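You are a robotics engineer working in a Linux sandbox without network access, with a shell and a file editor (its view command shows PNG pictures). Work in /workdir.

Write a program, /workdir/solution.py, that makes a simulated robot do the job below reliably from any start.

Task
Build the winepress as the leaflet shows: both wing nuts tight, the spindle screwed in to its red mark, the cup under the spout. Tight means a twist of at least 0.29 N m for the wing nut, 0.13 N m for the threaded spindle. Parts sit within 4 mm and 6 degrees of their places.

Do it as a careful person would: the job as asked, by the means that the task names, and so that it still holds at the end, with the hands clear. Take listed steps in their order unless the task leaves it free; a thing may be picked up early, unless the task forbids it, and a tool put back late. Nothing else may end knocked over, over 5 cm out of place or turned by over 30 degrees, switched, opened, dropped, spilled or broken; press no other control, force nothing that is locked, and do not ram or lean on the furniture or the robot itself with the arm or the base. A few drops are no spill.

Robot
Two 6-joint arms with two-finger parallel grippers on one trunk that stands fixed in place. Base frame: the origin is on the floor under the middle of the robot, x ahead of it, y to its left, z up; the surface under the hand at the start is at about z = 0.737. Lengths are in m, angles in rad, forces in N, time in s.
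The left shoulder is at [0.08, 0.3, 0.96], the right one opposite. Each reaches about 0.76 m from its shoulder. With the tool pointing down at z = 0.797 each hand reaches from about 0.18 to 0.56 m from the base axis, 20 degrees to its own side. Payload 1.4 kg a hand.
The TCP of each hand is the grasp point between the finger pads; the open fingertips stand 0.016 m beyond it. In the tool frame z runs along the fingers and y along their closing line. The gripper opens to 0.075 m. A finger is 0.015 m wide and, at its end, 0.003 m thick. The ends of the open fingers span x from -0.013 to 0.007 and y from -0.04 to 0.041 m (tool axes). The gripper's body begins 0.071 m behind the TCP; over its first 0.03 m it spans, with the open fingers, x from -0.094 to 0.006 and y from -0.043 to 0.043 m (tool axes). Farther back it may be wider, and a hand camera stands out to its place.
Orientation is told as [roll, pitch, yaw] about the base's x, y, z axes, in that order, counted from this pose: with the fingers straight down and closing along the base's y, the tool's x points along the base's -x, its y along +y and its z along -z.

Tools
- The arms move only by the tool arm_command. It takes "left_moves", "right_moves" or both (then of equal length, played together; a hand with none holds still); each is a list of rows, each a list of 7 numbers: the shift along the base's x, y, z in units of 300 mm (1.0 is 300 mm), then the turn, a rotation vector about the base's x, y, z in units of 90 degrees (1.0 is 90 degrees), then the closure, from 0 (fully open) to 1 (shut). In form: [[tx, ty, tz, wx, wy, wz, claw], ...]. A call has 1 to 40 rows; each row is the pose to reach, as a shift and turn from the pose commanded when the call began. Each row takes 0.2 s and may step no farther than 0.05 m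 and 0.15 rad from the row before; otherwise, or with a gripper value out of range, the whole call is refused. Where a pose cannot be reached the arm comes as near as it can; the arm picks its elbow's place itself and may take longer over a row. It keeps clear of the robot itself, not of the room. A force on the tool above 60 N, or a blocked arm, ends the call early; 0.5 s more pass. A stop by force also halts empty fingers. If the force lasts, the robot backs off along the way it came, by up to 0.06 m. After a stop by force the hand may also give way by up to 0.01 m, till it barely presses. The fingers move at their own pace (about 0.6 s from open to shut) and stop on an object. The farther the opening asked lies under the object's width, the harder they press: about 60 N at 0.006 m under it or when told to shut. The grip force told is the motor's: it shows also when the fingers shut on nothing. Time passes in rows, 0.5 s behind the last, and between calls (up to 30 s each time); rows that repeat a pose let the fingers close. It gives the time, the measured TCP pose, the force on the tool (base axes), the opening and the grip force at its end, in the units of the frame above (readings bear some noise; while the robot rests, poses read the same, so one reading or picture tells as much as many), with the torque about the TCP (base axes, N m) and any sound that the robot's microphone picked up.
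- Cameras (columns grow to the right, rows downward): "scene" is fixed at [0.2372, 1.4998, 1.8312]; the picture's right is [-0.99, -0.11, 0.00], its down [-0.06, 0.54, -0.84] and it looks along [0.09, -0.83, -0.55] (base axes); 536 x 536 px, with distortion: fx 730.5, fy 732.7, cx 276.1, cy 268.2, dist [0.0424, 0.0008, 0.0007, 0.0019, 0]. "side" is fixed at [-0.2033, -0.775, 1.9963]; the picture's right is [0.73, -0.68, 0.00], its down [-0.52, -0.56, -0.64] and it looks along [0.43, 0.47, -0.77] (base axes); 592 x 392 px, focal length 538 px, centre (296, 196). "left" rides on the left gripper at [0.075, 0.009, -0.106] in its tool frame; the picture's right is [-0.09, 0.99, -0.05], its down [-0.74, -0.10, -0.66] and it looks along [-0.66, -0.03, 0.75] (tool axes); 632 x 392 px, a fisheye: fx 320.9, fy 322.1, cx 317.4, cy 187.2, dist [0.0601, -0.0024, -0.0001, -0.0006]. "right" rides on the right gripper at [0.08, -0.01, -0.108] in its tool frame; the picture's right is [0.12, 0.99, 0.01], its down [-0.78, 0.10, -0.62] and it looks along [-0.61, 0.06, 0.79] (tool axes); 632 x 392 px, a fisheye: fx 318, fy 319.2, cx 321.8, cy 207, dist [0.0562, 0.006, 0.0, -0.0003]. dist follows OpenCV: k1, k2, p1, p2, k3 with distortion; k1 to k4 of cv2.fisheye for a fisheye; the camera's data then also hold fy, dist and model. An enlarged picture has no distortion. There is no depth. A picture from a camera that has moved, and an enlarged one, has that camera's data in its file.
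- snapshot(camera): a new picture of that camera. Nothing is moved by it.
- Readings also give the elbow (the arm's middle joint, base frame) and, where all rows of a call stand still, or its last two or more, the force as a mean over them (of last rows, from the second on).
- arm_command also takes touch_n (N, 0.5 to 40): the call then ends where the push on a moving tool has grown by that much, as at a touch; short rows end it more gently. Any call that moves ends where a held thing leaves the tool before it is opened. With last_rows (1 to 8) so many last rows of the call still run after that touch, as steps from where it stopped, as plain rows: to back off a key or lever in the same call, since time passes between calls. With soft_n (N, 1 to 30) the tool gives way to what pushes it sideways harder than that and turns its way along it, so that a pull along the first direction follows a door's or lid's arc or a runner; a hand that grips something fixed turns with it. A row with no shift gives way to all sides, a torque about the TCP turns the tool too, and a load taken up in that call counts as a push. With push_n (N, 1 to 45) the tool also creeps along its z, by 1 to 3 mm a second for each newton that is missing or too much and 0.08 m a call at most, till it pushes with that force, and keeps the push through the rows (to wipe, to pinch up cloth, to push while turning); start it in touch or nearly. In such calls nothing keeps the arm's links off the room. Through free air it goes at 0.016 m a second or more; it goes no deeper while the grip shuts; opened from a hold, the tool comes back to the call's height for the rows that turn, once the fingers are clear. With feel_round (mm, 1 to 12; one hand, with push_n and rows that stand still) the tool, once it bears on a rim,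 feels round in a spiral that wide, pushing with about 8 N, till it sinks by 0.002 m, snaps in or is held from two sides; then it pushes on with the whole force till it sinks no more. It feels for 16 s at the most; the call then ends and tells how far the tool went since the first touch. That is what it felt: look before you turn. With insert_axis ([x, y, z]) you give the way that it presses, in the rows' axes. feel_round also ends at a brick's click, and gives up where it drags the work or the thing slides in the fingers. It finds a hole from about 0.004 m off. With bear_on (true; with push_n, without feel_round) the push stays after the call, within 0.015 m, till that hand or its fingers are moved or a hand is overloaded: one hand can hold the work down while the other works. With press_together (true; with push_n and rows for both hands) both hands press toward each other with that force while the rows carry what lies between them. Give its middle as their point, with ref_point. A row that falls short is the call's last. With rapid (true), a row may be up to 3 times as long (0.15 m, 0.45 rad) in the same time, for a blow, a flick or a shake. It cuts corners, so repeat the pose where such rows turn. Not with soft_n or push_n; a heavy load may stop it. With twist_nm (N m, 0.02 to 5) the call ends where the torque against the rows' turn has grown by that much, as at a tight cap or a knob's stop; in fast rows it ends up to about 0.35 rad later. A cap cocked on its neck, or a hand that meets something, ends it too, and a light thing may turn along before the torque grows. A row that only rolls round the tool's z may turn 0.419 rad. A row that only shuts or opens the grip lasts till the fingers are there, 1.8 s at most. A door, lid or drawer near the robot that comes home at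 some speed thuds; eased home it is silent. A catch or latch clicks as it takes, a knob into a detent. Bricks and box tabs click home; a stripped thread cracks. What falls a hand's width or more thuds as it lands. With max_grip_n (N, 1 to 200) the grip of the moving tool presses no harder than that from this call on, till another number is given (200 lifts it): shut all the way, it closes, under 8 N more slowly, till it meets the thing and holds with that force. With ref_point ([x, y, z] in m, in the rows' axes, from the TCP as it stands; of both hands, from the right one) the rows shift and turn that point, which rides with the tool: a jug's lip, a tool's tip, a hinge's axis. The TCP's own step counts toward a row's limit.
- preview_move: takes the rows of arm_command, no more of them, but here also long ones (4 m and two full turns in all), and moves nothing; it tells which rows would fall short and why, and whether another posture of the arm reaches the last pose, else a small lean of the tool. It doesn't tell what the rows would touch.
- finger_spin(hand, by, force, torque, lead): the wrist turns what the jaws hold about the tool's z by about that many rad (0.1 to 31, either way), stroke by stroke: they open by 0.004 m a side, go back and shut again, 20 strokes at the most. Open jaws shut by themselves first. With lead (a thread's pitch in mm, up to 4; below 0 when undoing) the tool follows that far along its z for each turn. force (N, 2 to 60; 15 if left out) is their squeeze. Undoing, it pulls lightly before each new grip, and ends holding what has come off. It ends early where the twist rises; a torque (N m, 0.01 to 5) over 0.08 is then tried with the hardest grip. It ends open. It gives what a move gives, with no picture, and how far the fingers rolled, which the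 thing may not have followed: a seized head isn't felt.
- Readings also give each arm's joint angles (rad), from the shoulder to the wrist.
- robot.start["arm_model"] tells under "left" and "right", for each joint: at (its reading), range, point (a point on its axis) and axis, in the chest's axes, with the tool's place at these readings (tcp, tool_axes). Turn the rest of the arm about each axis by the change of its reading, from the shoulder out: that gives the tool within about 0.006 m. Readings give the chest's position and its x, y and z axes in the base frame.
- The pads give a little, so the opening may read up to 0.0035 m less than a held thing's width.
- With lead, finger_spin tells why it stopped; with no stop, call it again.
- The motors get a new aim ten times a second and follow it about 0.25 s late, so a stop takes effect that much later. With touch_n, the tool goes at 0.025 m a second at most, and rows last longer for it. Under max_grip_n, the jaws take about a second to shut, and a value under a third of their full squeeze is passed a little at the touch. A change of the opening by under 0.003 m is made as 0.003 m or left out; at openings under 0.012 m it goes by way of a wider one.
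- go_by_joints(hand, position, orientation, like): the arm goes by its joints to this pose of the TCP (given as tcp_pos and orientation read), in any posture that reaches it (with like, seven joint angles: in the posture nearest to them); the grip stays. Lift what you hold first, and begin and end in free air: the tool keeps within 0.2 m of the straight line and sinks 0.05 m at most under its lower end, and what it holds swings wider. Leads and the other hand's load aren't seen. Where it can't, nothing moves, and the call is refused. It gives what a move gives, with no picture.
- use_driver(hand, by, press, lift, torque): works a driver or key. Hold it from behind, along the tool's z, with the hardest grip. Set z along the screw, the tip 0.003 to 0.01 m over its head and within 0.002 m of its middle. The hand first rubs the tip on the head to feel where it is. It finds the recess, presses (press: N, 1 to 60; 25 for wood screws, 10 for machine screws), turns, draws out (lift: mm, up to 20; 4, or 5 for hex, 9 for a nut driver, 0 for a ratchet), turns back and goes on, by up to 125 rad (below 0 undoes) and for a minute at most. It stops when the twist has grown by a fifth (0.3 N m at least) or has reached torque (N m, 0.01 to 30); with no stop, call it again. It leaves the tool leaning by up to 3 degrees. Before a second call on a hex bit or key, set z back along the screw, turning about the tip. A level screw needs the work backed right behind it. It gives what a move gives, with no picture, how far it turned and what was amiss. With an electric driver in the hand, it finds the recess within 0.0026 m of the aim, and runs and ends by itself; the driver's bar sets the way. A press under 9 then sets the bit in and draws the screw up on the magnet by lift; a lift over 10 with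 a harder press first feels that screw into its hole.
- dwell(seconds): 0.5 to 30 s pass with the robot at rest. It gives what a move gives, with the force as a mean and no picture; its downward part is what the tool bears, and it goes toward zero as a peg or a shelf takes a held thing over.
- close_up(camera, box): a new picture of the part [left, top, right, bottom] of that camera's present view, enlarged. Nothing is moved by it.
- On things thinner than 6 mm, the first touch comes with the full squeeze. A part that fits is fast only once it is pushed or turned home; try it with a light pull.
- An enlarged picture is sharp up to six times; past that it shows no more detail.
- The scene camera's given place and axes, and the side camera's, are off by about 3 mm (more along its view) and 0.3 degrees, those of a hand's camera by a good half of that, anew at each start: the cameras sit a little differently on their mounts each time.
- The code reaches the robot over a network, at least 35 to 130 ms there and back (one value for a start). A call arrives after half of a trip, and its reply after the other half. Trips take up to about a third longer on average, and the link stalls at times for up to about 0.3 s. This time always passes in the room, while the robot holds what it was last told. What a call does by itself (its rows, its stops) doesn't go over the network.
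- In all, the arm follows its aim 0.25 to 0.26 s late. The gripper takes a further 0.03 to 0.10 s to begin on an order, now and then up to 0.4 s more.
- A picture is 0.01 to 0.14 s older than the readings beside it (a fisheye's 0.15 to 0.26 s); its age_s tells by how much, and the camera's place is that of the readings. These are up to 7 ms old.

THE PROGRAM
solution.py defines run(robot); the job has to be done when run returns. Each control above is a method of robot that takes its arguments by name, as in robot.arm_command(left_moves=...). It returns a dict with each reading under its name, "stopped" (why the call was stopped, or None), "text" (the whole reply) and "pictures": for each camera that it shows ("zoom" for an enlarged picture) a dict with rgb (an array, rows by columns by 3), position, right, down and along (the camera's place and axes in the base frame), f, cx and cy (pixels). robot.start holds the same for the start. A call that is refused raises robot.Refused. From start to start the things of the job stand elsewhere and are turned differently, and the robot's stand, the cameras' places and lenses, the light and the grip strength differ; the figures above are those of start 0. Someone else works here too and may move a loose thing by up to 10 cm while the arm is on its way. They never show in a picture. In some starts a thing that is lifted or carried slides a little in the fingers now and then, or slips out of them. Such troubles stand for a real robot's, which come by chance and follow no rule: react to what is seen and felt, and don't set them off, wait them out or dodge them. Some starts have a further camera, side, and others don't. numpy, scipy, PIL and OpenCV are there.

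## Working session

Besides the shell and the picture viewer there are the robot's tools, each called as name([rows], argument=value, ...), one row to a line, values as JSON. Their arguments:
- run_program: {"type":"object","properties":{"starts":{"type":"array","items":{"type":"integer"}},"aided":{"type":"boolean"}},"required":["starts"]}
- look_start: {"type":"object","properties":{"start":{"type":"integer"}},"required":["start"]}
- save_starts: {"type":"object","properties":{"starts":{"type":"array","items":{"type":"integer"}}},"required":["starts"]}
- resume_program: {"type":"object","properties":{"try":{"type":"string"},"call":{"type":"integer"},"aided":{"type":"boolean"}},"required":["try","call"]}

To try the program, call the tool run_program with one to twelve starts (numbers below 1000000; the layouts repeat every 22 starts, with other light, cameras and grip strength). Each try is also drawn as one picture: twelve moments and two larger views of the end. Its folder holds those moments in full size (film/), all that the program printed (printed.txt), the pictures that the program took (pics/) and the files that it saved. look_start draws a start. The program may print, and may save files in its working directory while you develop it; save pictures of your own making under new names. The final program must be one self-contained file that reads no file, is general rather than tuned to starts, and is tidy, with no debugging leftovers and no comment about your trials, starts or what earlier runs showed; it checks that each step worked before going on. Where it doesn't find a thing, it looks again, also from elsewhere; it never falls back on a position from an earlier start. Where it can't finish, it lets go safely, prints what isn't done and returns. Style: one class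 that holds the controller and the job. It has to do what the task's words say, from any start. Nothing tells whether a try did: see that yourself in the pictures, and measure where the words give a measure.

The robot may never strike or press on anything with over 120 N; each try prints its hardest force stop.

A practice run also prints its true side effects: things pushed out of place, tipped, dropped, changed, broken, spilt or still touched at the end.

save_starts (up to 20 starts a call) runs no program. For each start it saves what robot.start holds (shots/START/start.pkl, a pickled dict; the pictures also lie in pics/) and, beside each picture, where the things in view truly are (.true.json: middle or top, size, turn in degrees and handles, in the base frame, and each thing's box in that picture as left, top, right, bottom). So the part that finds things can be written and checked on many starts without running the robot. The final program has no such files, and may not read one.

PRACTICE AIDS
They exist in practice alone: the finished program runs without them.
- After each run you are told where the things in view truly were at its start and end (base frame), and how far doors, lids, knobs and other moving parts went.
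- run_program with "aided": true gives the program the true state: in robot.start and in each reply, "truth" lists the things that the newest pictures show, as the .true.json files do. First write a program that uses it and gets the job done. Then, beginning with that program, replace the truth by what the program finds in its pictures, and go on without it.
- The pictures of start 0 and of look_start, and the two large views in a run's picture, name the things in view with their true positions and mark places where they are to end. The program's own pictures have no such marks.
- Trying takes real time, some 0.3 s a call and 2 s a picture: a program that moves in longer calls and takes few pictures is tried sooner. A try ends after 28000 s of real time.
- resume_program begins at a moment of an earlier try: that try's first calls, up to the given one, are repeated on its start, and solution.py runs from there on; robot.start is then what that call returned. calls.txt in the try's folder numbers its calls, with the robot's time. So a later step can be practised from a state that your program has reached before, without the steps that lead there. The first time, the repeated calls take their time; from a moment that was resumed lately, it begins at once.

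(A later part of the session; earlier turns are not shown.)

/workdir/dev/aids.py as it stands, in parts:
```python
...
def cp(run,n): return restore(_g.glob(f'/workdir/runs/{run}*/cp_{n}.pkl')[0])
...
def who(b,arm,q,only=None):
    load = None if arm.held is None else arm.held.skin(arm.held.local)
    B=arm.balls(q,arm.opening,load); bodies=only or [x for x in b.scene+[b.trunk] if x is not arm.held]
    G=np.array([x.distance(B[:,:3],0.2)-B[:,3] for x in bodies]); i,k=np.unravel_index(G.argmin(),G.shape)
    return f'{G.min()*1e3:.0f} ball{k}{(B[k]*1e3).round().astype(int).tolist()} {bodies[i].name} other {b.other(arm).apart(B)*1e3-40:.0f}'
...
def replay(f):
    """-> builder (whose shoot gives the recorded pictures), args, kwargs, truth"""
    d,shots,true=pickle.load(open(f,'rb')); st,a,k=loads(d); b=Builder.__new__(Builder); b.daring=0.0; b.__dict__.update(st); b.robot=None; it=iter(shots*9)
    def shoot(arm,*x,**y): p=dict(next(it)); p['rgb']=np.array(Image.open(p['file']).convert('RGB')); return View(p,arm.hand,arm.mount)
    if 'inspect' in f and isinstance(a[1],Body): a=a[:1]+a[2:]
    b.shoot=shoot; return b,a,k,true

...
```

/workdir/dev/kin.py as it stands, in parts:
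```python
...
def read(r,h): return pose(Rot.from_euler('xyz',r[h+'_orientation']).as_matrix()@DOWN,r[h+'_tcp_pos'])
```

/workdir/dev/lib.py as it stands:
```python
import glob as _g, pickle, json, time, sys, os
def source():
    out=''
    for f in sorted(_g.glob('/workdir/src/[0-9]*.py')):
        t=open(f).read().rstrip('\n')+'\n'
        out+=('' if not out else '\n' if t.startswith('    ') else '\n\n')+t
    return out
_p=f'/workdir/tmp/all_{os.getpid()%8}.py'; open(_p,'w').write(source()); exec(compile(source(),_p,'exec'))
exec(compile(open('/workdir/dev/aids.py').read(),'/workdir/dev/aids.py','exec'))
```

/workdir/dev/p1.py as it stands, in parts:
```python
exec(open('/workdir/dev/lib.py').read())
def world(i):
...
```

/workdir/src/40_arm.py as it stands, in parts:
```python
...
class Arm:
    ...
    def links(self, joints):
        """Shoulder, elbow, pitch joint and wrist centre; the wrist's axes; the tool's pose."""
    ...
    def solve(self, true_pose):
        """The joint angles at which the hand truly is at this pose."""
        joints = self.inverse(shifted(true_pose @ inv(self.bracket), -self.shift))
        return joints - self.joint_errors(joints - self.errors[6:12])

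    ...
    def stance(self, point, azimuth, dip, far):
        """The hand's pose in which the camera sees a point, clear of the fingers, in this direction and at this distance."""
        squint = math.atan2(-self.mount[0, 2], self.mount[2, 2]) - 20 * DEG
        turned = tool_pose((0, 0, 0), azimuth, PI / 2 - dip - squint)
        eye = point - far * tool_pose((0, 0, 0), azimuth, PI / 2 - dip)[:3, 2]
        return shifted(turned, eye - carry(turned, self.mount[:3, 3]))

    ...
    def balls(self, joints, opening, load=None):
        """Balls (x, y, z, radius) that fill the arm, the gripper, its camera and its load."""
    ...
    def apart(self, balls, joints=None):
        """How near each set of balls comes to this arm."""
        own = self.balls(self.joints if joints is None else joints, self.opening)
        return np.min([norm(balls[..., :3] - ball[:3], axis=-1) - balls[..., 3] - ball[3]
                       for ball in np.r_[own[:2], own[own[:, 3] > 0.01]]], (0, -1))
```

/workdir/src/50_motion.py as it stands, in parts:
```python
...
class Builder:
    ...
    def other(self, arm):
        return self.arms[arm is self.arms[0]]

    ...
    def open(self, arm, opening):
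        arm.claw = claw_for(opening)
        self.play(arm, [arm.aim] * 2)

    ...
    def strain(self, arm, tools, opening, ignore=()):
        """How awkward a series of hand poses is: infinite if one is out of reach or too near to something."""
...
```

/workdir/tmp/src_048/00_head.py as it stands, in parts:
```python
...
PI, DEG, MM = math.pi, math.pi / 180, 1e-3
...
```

```bash
cd /workdir
cat > tmp/a1.py <<'E'
exec(open('/workdir/dev/lib.py').read())
r=lambda x:(np.array(x)*1e3).round().astype(int).tolist()
for n in (489,523,557):
    b=cp('049_start39',n); arm=b.arms[1]; q=arm.joints
    print(n,r(q),r(arm.hand.at),[r(p) for p in arm.links(q)[0]],who(b,arm,q,[b.trunk]), r(b.arms[0].joints))
b,a,kw,_=replay('runs/049_start29/rec/inspect1116.pkl'); arm=a[0]; other=b.other(arm); part=next(iter(a[1])); W=arm.balls(arm.joints,arm.opening)
for az in range(-30,121,15):
    print(az,*[f"{dip}/{far}:{b.strain(other,[h],0.004):.1f},{other.apart(W,other.solve(h))*1e3:.0f}" for dip in (6,18,30,42,54) for far in (0.26,0.32,0.38,0.45) for h in [other.stance(part.middle,-other.side*az*DEG,dip*DEG,far)] if b.strain(other,[h],0.004)<9])
E
python3 tmp/a1.py | cut -c1-300
```

```text
489 [1327, 1180, 684, 920, 1109, 1237] [331, 211, 856] [[65, -281, 960], [124, -44, 1061], [185, 201, 1047], [191, 226, 978]] -5 ball90[190, 220, 831, 17] trunk other 79 [704, -7, 1754, 1380, 2, 7]
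523 [1305, 1191, 610, 1008, 1000, 1252] [330, 210, 857] [[65, -281, 960], [130, -44, 1058], [196, 199, 1060], [203, 222, 990]] -8 ball90[187, 218, 846, 17] trunk other 79 [702, 7, 1746, 1382, -5, -1]
557 [1353, 1140, 830, 757, 1216, 1197] [328, 211, 856] [[65, -281, 960], [116, -46, 1070], [170, 197, 1030], [177, 226, 963]] -4 ball90[191, 219, 816, 17] trunk other 80 [707, 1, 1759, 1378, -2, 9]
-30
-15
0
15 6/0.26:0.9,-60 6/0.32:0.9,-72 6/0.38:1.0,-37 6/0.45:1.1,6 18/0.38:2.0,-46 18/0.45:1.4,-30
30 6/0.26:0.6,-44 6/0.32:0.7,-19 6/0.38:0.7,17 6/0.45:0.8,65 18/0.26:1.6,-59 18/0.32:0.8,-44 18/0.38:0.7,-19 18/0.45:0.7,37
45 6/0.26:0.5,-36 6/0.32:0.5,-5 6/0.38:0.6,45 6/0.45:0.6,110 18/0.26:0.8,-66 18/0.32:0.6,-35 18/0.38:0.6,10 18/0.45:0.6,74
60 6/0.26:0.5,-44 6/0.32:0.5,0 6/0.38:0.5,56 6/0.45:0.5,115 18/0.26:1.0,-49 18/0.32:0.6,-27 18/0.38:0.5,21 18/0.45:0.5,88
75 6/0.26:0.6,-46 6/0.32:0.6,-3 6/0.38:0.6,56 6/0.45:0.7,119 18/0.32:1.2,-22 18/0.38:0.7,23 18/0.45:0.6,83
90 6/0.32:2.0,5 6/0.38:1.3,63 6/0.45:2.3,126
105
120
```

```bash
cd /workdir && wc -l src/*
```

```text
    23 src/00_head.py
   259 src/10_geometry.py
   131 src/20_parts.py
   373 src/30_vision.py
    85 src/35_search.py
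   224 src/40_arm.py
    86 src/45_grips.py
   202 src/50_motion.py
   293 src/60_seeing.py
   288 src/70_handling.py
   131 src/75_placing.py
   116 src/80_screwing.py
   126 src/90_job.py
  2337 total
```

```bash
cd /workdir && cat src/80_screwing.py src/75_placing.py
```

```text
    # ------------------------------------------------------------ screwing

    def circle(self, arm, tool, axis, first, last, pace=0.1):
        """Swings a hand pose about the upright through a point, from one angle to another."""
        angles = np.linspace(first, last, int(abs(last - first) / pace) + 2)[1:]
        self.play(arm, [arm.solve(swung(tool, axis, angle)) for angle in angles])

    def start_thread(self, arm, seat):
        """Turns the held part under a light push; tells whether it then holds against a light pull, and else lifts it off."""
        part = arm.held
        tool = self.hand_for(arm, shifted(seat.pose, -0.003 * UP))
        end, highest = -FIRST_TURN, max(part.at[2], seat.at[2] + 0.001) + 0.0013
        while end > -2.0 and self.strain(arm, [swung(tool, seat.at, end - 0.1)], arm.opening, [part]) < 2:
            end -= 0.1
        self.circle(arm, tool, seat.at, 0, end, 0.08)
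        self.slide(arm, shifted(swung(tool, seat.at, end), 0.009 * UP), 0.002)
        self.inspect(arm, {part: self.in_hand(arm, 0.4)})
        self.note("thread", round(end / DEG), round((part.at[2] - seat.at[2]) / MM, 1), arm.force)
        if part.at[2] < highest and norm((part.at - seat.at)[:2]) < 0.004:
            self.slide(arm, swung(tool, seat.at, end), 0.002)
            return True
        tool = shifted(tool, 0.015 * UP)
        self.slide(arm, swung(tool, seat.at, end), 0.002)
        self.circle(arm, tool, seat.at, end, 0)
        return False

    def hold_on(self, part, height, azimuth, tilt):
        """The hand's pose with the fingers on both sides of an upright part's axis."""
        return tool_pose(part.point((0, 0, height)), azimuth, tilt * DEG) @ pose(-0.01 * UP)

    def sweep(self, part, seat):
        """The arm, the tilt and the widest span of azimuths in which a hand can go round the part, all its way down."""
        best, (height, width), tilts = (0.0,), np.array(THREADS[part.name].holds).T, THREADS[part.name].tilts
        for arm, tilt in itertools.product(self.arms, tilts):
            worth = 0.0
            for azimuth in heading(part.at - arm.base) + np.arange(-65, 66, 5) * DEG:
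                tool = self.hold_on(part, height.min(), azimuth, tilt)
                strain = self.strain(arm, [tool, shifted(tool, seat.at - part.at)], (width.max() + 16) * MM, [part])
                first = first if worth else azimuth
                worth = worth + 1 - 0.2 * strain - 0.08 * tilts.index(tilt) if strain < 2.5 else 0.0
                best = max(best, (worth, arm, tilt, first, azimuth), key=lambda entry: entry[0])
        if not best[0]:
            self.daring = min(self.daring + 0.1, 0.3)
            raise Failed(f"no room to turn the {part.name}")
        return best[1:]

    def stroke(self, arm, seat, tool, angle, stride, limit):
        """Turns the gripped part clockwise by the angle, at most a stride at a time, until a twist is felt; returns the last felt."""
        turned, twist = 0.0, 0.0
        self.twists = []  # dev
        while turned < angle and twist < limit and arm.grips:
            step = min(angle - turned, max(2 * DEG, stride * (1 - twist / limit)))
            self.circle(arm, tool, seat.at, -turned, -turned - step, 0.03 + 0.1 * step)
            turned += step + 1e-9
            twist = (arm.torque + np.cross(arm.hand.at - seat.at, arm.force))[2]
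            self.twists.append(round(100 * twist))  # dev
        return twist

    def regrip(self, arm, part, seat, tool, tilt, low, high):
        """Goes back round the part with open jaws and takes a new hold; returns the hand's pose and whether the hold is good."""
        holds, wings = THREADS[part.name].holds, heading(part.pose[:3, 0])
        quarters = math.floor((high + 0.1 - wings) / (PI / 2))
        azimuth = wings + quarters * PI / 2
        if len(holds) == 1 or azimuth < low + 0.3:
            quarters, azimuth = quarters + 1, high
        self.circle(arm, self.hold_on(part, holds[-1][0] + 2, 0, tilt), seat.at, heading(tool[:3, 2]), azimuth, 0.12)
        self.find_on_thread(arm, part)
        skew = wrap(heading(part.pose[:3, 0]) - wings, PI) * (len(holds) > 1)
        height, width = holds[quarters % len(holds)]
        if abs(skew) > 0.25:
            return self.hold_on(part, height, azimuth, tilt), False
        tool = self.hold_on(part, height, min(azimuth + skew, high + 0.1), tilt)
        self.settle(arm, tool, 2 * MM, 2)
        self.open(arm, width * self.scale - 0.012)
        return tool, bool(arm.grips)

    def find_on_thread(self, arm, part):
        """Sees how far a part is screwed down and how it is turned."""
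        if self.inspect(arm, {part: spread([0.05, 0.05, 0.8], [0.1, 0.1, 10])}, 0.006, 0.5) < 0.3:
            part.attach(None)
            raise Failed(f"the {part.name} is no longer seen on its thread")

    def tighten(self, part, seat):
        """Screws a part whose thread has taken down to its seat, stroke by stroke, and tightens it."""
        thread, idling, firm = THREADS[part.name], [0.03], 0
        part.local = seat.local @ pose((part.at - seat.at) * UP) @ turn(z=heading(part.local[:3, 0]))
        arm, tilt, low, high = self.sweep(part, seat)
        self.note("sweep", arm.name, tilt, round(low / DEG), round(high / DEG))
        height, width = thread.holds[-1]
        wide = max(0.04, width * self.scale + 0.015)
        tools = [self.hold_on(part, height + 2, azimuth, tilt) for azimuth in np.linspace(high, low, 4)]
        tool = tools[-1]
        self.set_jaws(arm, wide)
        self.watch(arm, part.skin(part.pose), tools)
        self.travel(arm, tool @ pose(-0.025 * UP))
        self.find_on_thread(arm, part)
        self.slide(arm, tool, 0.006)
        for _ in range(60):
            tool, good = self.regrip(arm, part, seat, tool, tilt, low, high)
            before = heading(arm.hand.pose[:3, 2])
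            home, idle = part.at[2] - seat.at[2] < 0.002, np.median(idling)
            stride = 4 * DEG if firm else thread.twist / 0.04 * DEG if home else 1.0
            twist = self.stroke(arm, seat, tool, wrap(heading(tool[:3, 2]) - low) * good, stride, idle + thread.twist) - idle
            turned = wrap(heading(arm.hand.pose[:3, 2]) - before)
            self.note("stroke", round((part.at - seat.at)[2] / MM, 1), round(arm.opening / MM, 1), round(turned / DEG), *self.twists)
            tool = swung(tool, seat.at, turned)
            self.open(arm, wide)
            firm = firm + 1 if home and twist > 1.25 * thread.needed else firm * (turned > -0.6)
            turned = min(0.0, turned + 0.3 * twist)  # the pads give
            part.local = part.local @ turn(z=turned) @ pose(turned / (2 * PI) * thread.pitch * MM * UP)
            if firm > 3 or firm > 1 and twist > thread.twist:
                self.slide(arm, shifted(tool @ pose(-0.03 * UP), 0.005 * UP), 0.008)
                self.tight.append(part)
                return
            idling += [idle + twist] * (good and not home)
        raise Failed(f"the {part.name} does not get tight")
    # ------------------------------------------------------------ putting parts in place

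    def watch(self, arm, points, tools):
        """Places the other arm's camera to see the points with this hand at its first pose, and clear of all of them."""
        other, middle, best = self.other(arm), np.mean(points, 0), (-math.inf, None)
        working, *swept = [arm.balls(arm.solve(tool), arm.opening) for tool in [*tools, arm.hand.pose]]
        own = unit((tools[0] @ arm.mount)[:3, 3] - middle)
        poses = [other.hand.pose] + [other.stance(middle, -other.side * azimuth * DEG, dip * DEG, far)
                                     for azimuth in range(0, 121, 15) for dip in (18, 30, 42, 54) for far in (0.32, 0.38)]
        for hand in poses:
            camera, strain = hand @ other.mount, self.strain(other, [hand], other.opening)
            local, rays = carry(inv(camera), points), unit(points - camera[:3, 3])
            if strain < math.inf:
                scene = [thing for thing in self.things if thing is not arm.held] + [Body("hand", other.hand.shape, hand)]
                seen = cast(scene, camera[:3, 3], rays)[0] > norm(local, axis=1) - 0.012
                seen &= other.camera.inside(other.camera.lens(local), 15)
                seen &= np.all(norm(np.cross(rays[:, None], working[:, :3] - camera[:3, 3]), axis=-1) > working[:, 3], 1)
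                joints = other.solve(hand)
                apart = min(other.apart(np.vstack([working, *swept]), joints) - 0.09,
                            self.gaps(other.balls(joints, other.opening)).min(), 0.03)
                score = (3 * seen.mean() + norm(np.cross(own, rays[0])) - 0.3 * strain + 60 * apart
                         - 2 * norm(local[0]) + 0.5 * (hand is poses[0]))
                best = max(best, (score, hand), key=lambda entry: entry[0])
        if best[1] is not poses[0]:
            self.travel(other, best[1])
            self.get_bearings(other)

    def inspect(self, arm, doubts, reach=0.004, sure=0.42):
        """Fits a part at the press, and what else is in doubt, to enlarged views from both hands; tells how well."""
        part = next(iter(doubts))
        views = [self.shoot(each, part.middle - 0.01 * UP, part.radius + 0.025) for each in (arm, self.other(arm))]
        marks = [thing for thing in self.fitted("foot ring") + self.fitted("beam") + [self.press] if thing not in doubts]
        return self.look(views, doubts, marks, reach, sure)

    def line_up(self, arm, gate):
        """Brings the held part, by sight, to just above a frame on its path; tells whether it got near."""
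        part, base = arm.held, gate.parent
        within = 0.7 * MM + 0.005 * part.radius
        for attempt in range(6):
            doubts = {part: self.in_hand(arm, 0.25 if attempt else 0.6)}
            if base is not self.press:
                doubts[base] = level_spread(base, 0.5, 0.3, 0.05)
            if self.inspect(arm, doubts, 0.003 if attempt else 0.006) < 0.25:
                raise Failed(f"the {part.name} is not seen in the hand")
            goal = shifted(gate.pose, 0.003 * UP)
            error = offset(part.pose, goal)
            self.note("line up", tw(error))
            if norm(error[3:]) > 0.5:
                raise Failed(f"the {part.name} has turned in the fingers")
            miss = math.hypot(*error[:2], 0.4 * error[2], 0.5 * part.radius * norm(error[3:]))
            if miss < within * (1 + 0.15 * attempt):
                break
            if error[2] > 0.003 and norm(error[:2]) > 0.002:  # too low to go sideways
                self.settle(arm, shifted(arm.hand.pose, error[2] * UP), 2 * MM, 2)
            self.settle(arm, self.hand_for(arm, goal), 0.8 * within)
        return miss < 0.005

    def seek(self, arm, gate):
        """Lowers the held part past a frame at which it may catch, feeling about if it does; tells whether it passed."""
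        part = arm.held
        aim = self.hand_for(arm, shifted(gate.pose, -0.0065 * UP))
        self.slide(arm, aim, 0.0015)
        for attempt in range(7):
            if attempt % 2 or 0.004 < gate.at[2] - part.at[2] < 0.0052:
                self.inspect(arm, {part: self.in_hand(arm, 0.4)})
            error = part.at - gate.at
            self.note("seek", tw(offset(gate.pose, part.pose)), arm.force)
            if error[2] < -0.004 or norm(error[:2]) > 0.0035:
                return error[2] < -0.004
            aim = shifted(aim, -0.6 * error * [1, 1, 0] - 0.0005 * UP)
            self.wiggle(arm, aim, 2 * attempt)
        return False

    def misplacement(self, part, seat):
        """The shift and turn from a seat to a part, less the turns that do not matter."""
        yaw = heading((inv(seat.pose) @ part.pose)[:3, 0])
        return offset(seat.pose, part.pose @ turn(z=wrap(yaw, PI) * (part.name in ("foot ring", "beam")) - yaw))

    def sits(self, part, seat, aside=3.2, above=2.5):
        """Whether a part is at its seat, or at most so many millimetres beside and above it."""
        error = self.misplacement(part, seat)
        self.note("seat", tw(error)) if norm(error[:3]) < 0.03 else None
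        return norm(error[:2]) < aside * MM and -0.01 < error[2] < above * MM and norm(error[3:]) < 5.5 * DEG

    def lower(self, arm, path):
        """Takes the held part from above its path down to its seat at the path's end."""
        part, seat, height = arm.held, path[-1], arm.grip.above - 4
        loose, threaded = part.name in LOOSE_FITS, part.name in THREADS
        # A part that fits loosely is lined up once more and set down lightly, for a push would make it skid.
        heights = max(height, 1.2) - np.array([1, 0]) if loose else [height]
        path = path[:-1] + [Body("gate", None, shifted(seat.local, z * MM * UP), seat.parent) for z in heights]
        for attempt in range(6):
            for gate, onward in zip(path, path[1:]):
                drop = gate.at[2] - onward.at[2]
                if not self.line_up(arm, gate) or drop > 0.004 and not self.seek(arm, gate):
                    break
                short = 0.0 if onward is path[-1] else 0.003 + 0.05 * drop
                self.slide(arm, self.hand_for(arm, shifted(onward.pose, short * UP)), 0.003 + 0.04 * drop)
            else:
                self.inspect(arm, {part: self.in_hand(arm, 0.4)})
                aside, above = 1.8 + 0.3 * attempt if loose else 5, arm.grip.above + (2.6 if loose or threaded else 4.5)
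                if self.sits(part, seat, aside, above) and (not threaded or self.start_thread(arm, seat)):
                    return
            path = path[path.index(gate):]
            self.slide(arm, self.hand_for(arm, shifted(gate.pose, 0.005 * UP)), 0.003)
        raise Failed(f"the {part.name} does not go into its place")

    def put(self, arm, path):
        """Puts the held part into the press along a path of frames, lets go and sees that it sits."""
        part, seat, threaded = arm.held, path[-1], arm.held.name in THREADS
        start = self.hand_for(arm, shifted(path[0].pose, 0.014 * UP))
        end = self.hand_for(arm, shifted(seat.pose, arm.grip.above * MM * UP))
        tools = [start, end, swung(end, seat.at, -FIRST_TURN * threaded)]
        if not all(self.feasible(arm, tool) for tool in tools):
            raise Failed(f"the {part.name} sits askew in the fingers")
        skin = part.skin(path[0].pose)
        self.travel(arm, start)
        self.watch(arm, np.r_[[path[0].at], skin[::len(skin) // 12 + 1]], tools)
        try:
            self.lower(arm, path)
        except Failed:
            self.slide(arm, start, 0.006)  # back out the way that it went in
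            raise
        if threaded:
            part.attach(self.press)
            self.release(arm, 15)
        else:
            self.release(arm, 8 if part.name == "cup" else 4)
            part.local = shifted(part.pose, (seat.at - part.at) * UP)
            if self.inspect(arm, {part: spread(2, 2)}, 0.006) < 0.3 or not self.sits(part, seat):
                raise Failed(f"the {part.name} does not sit in its place")
```

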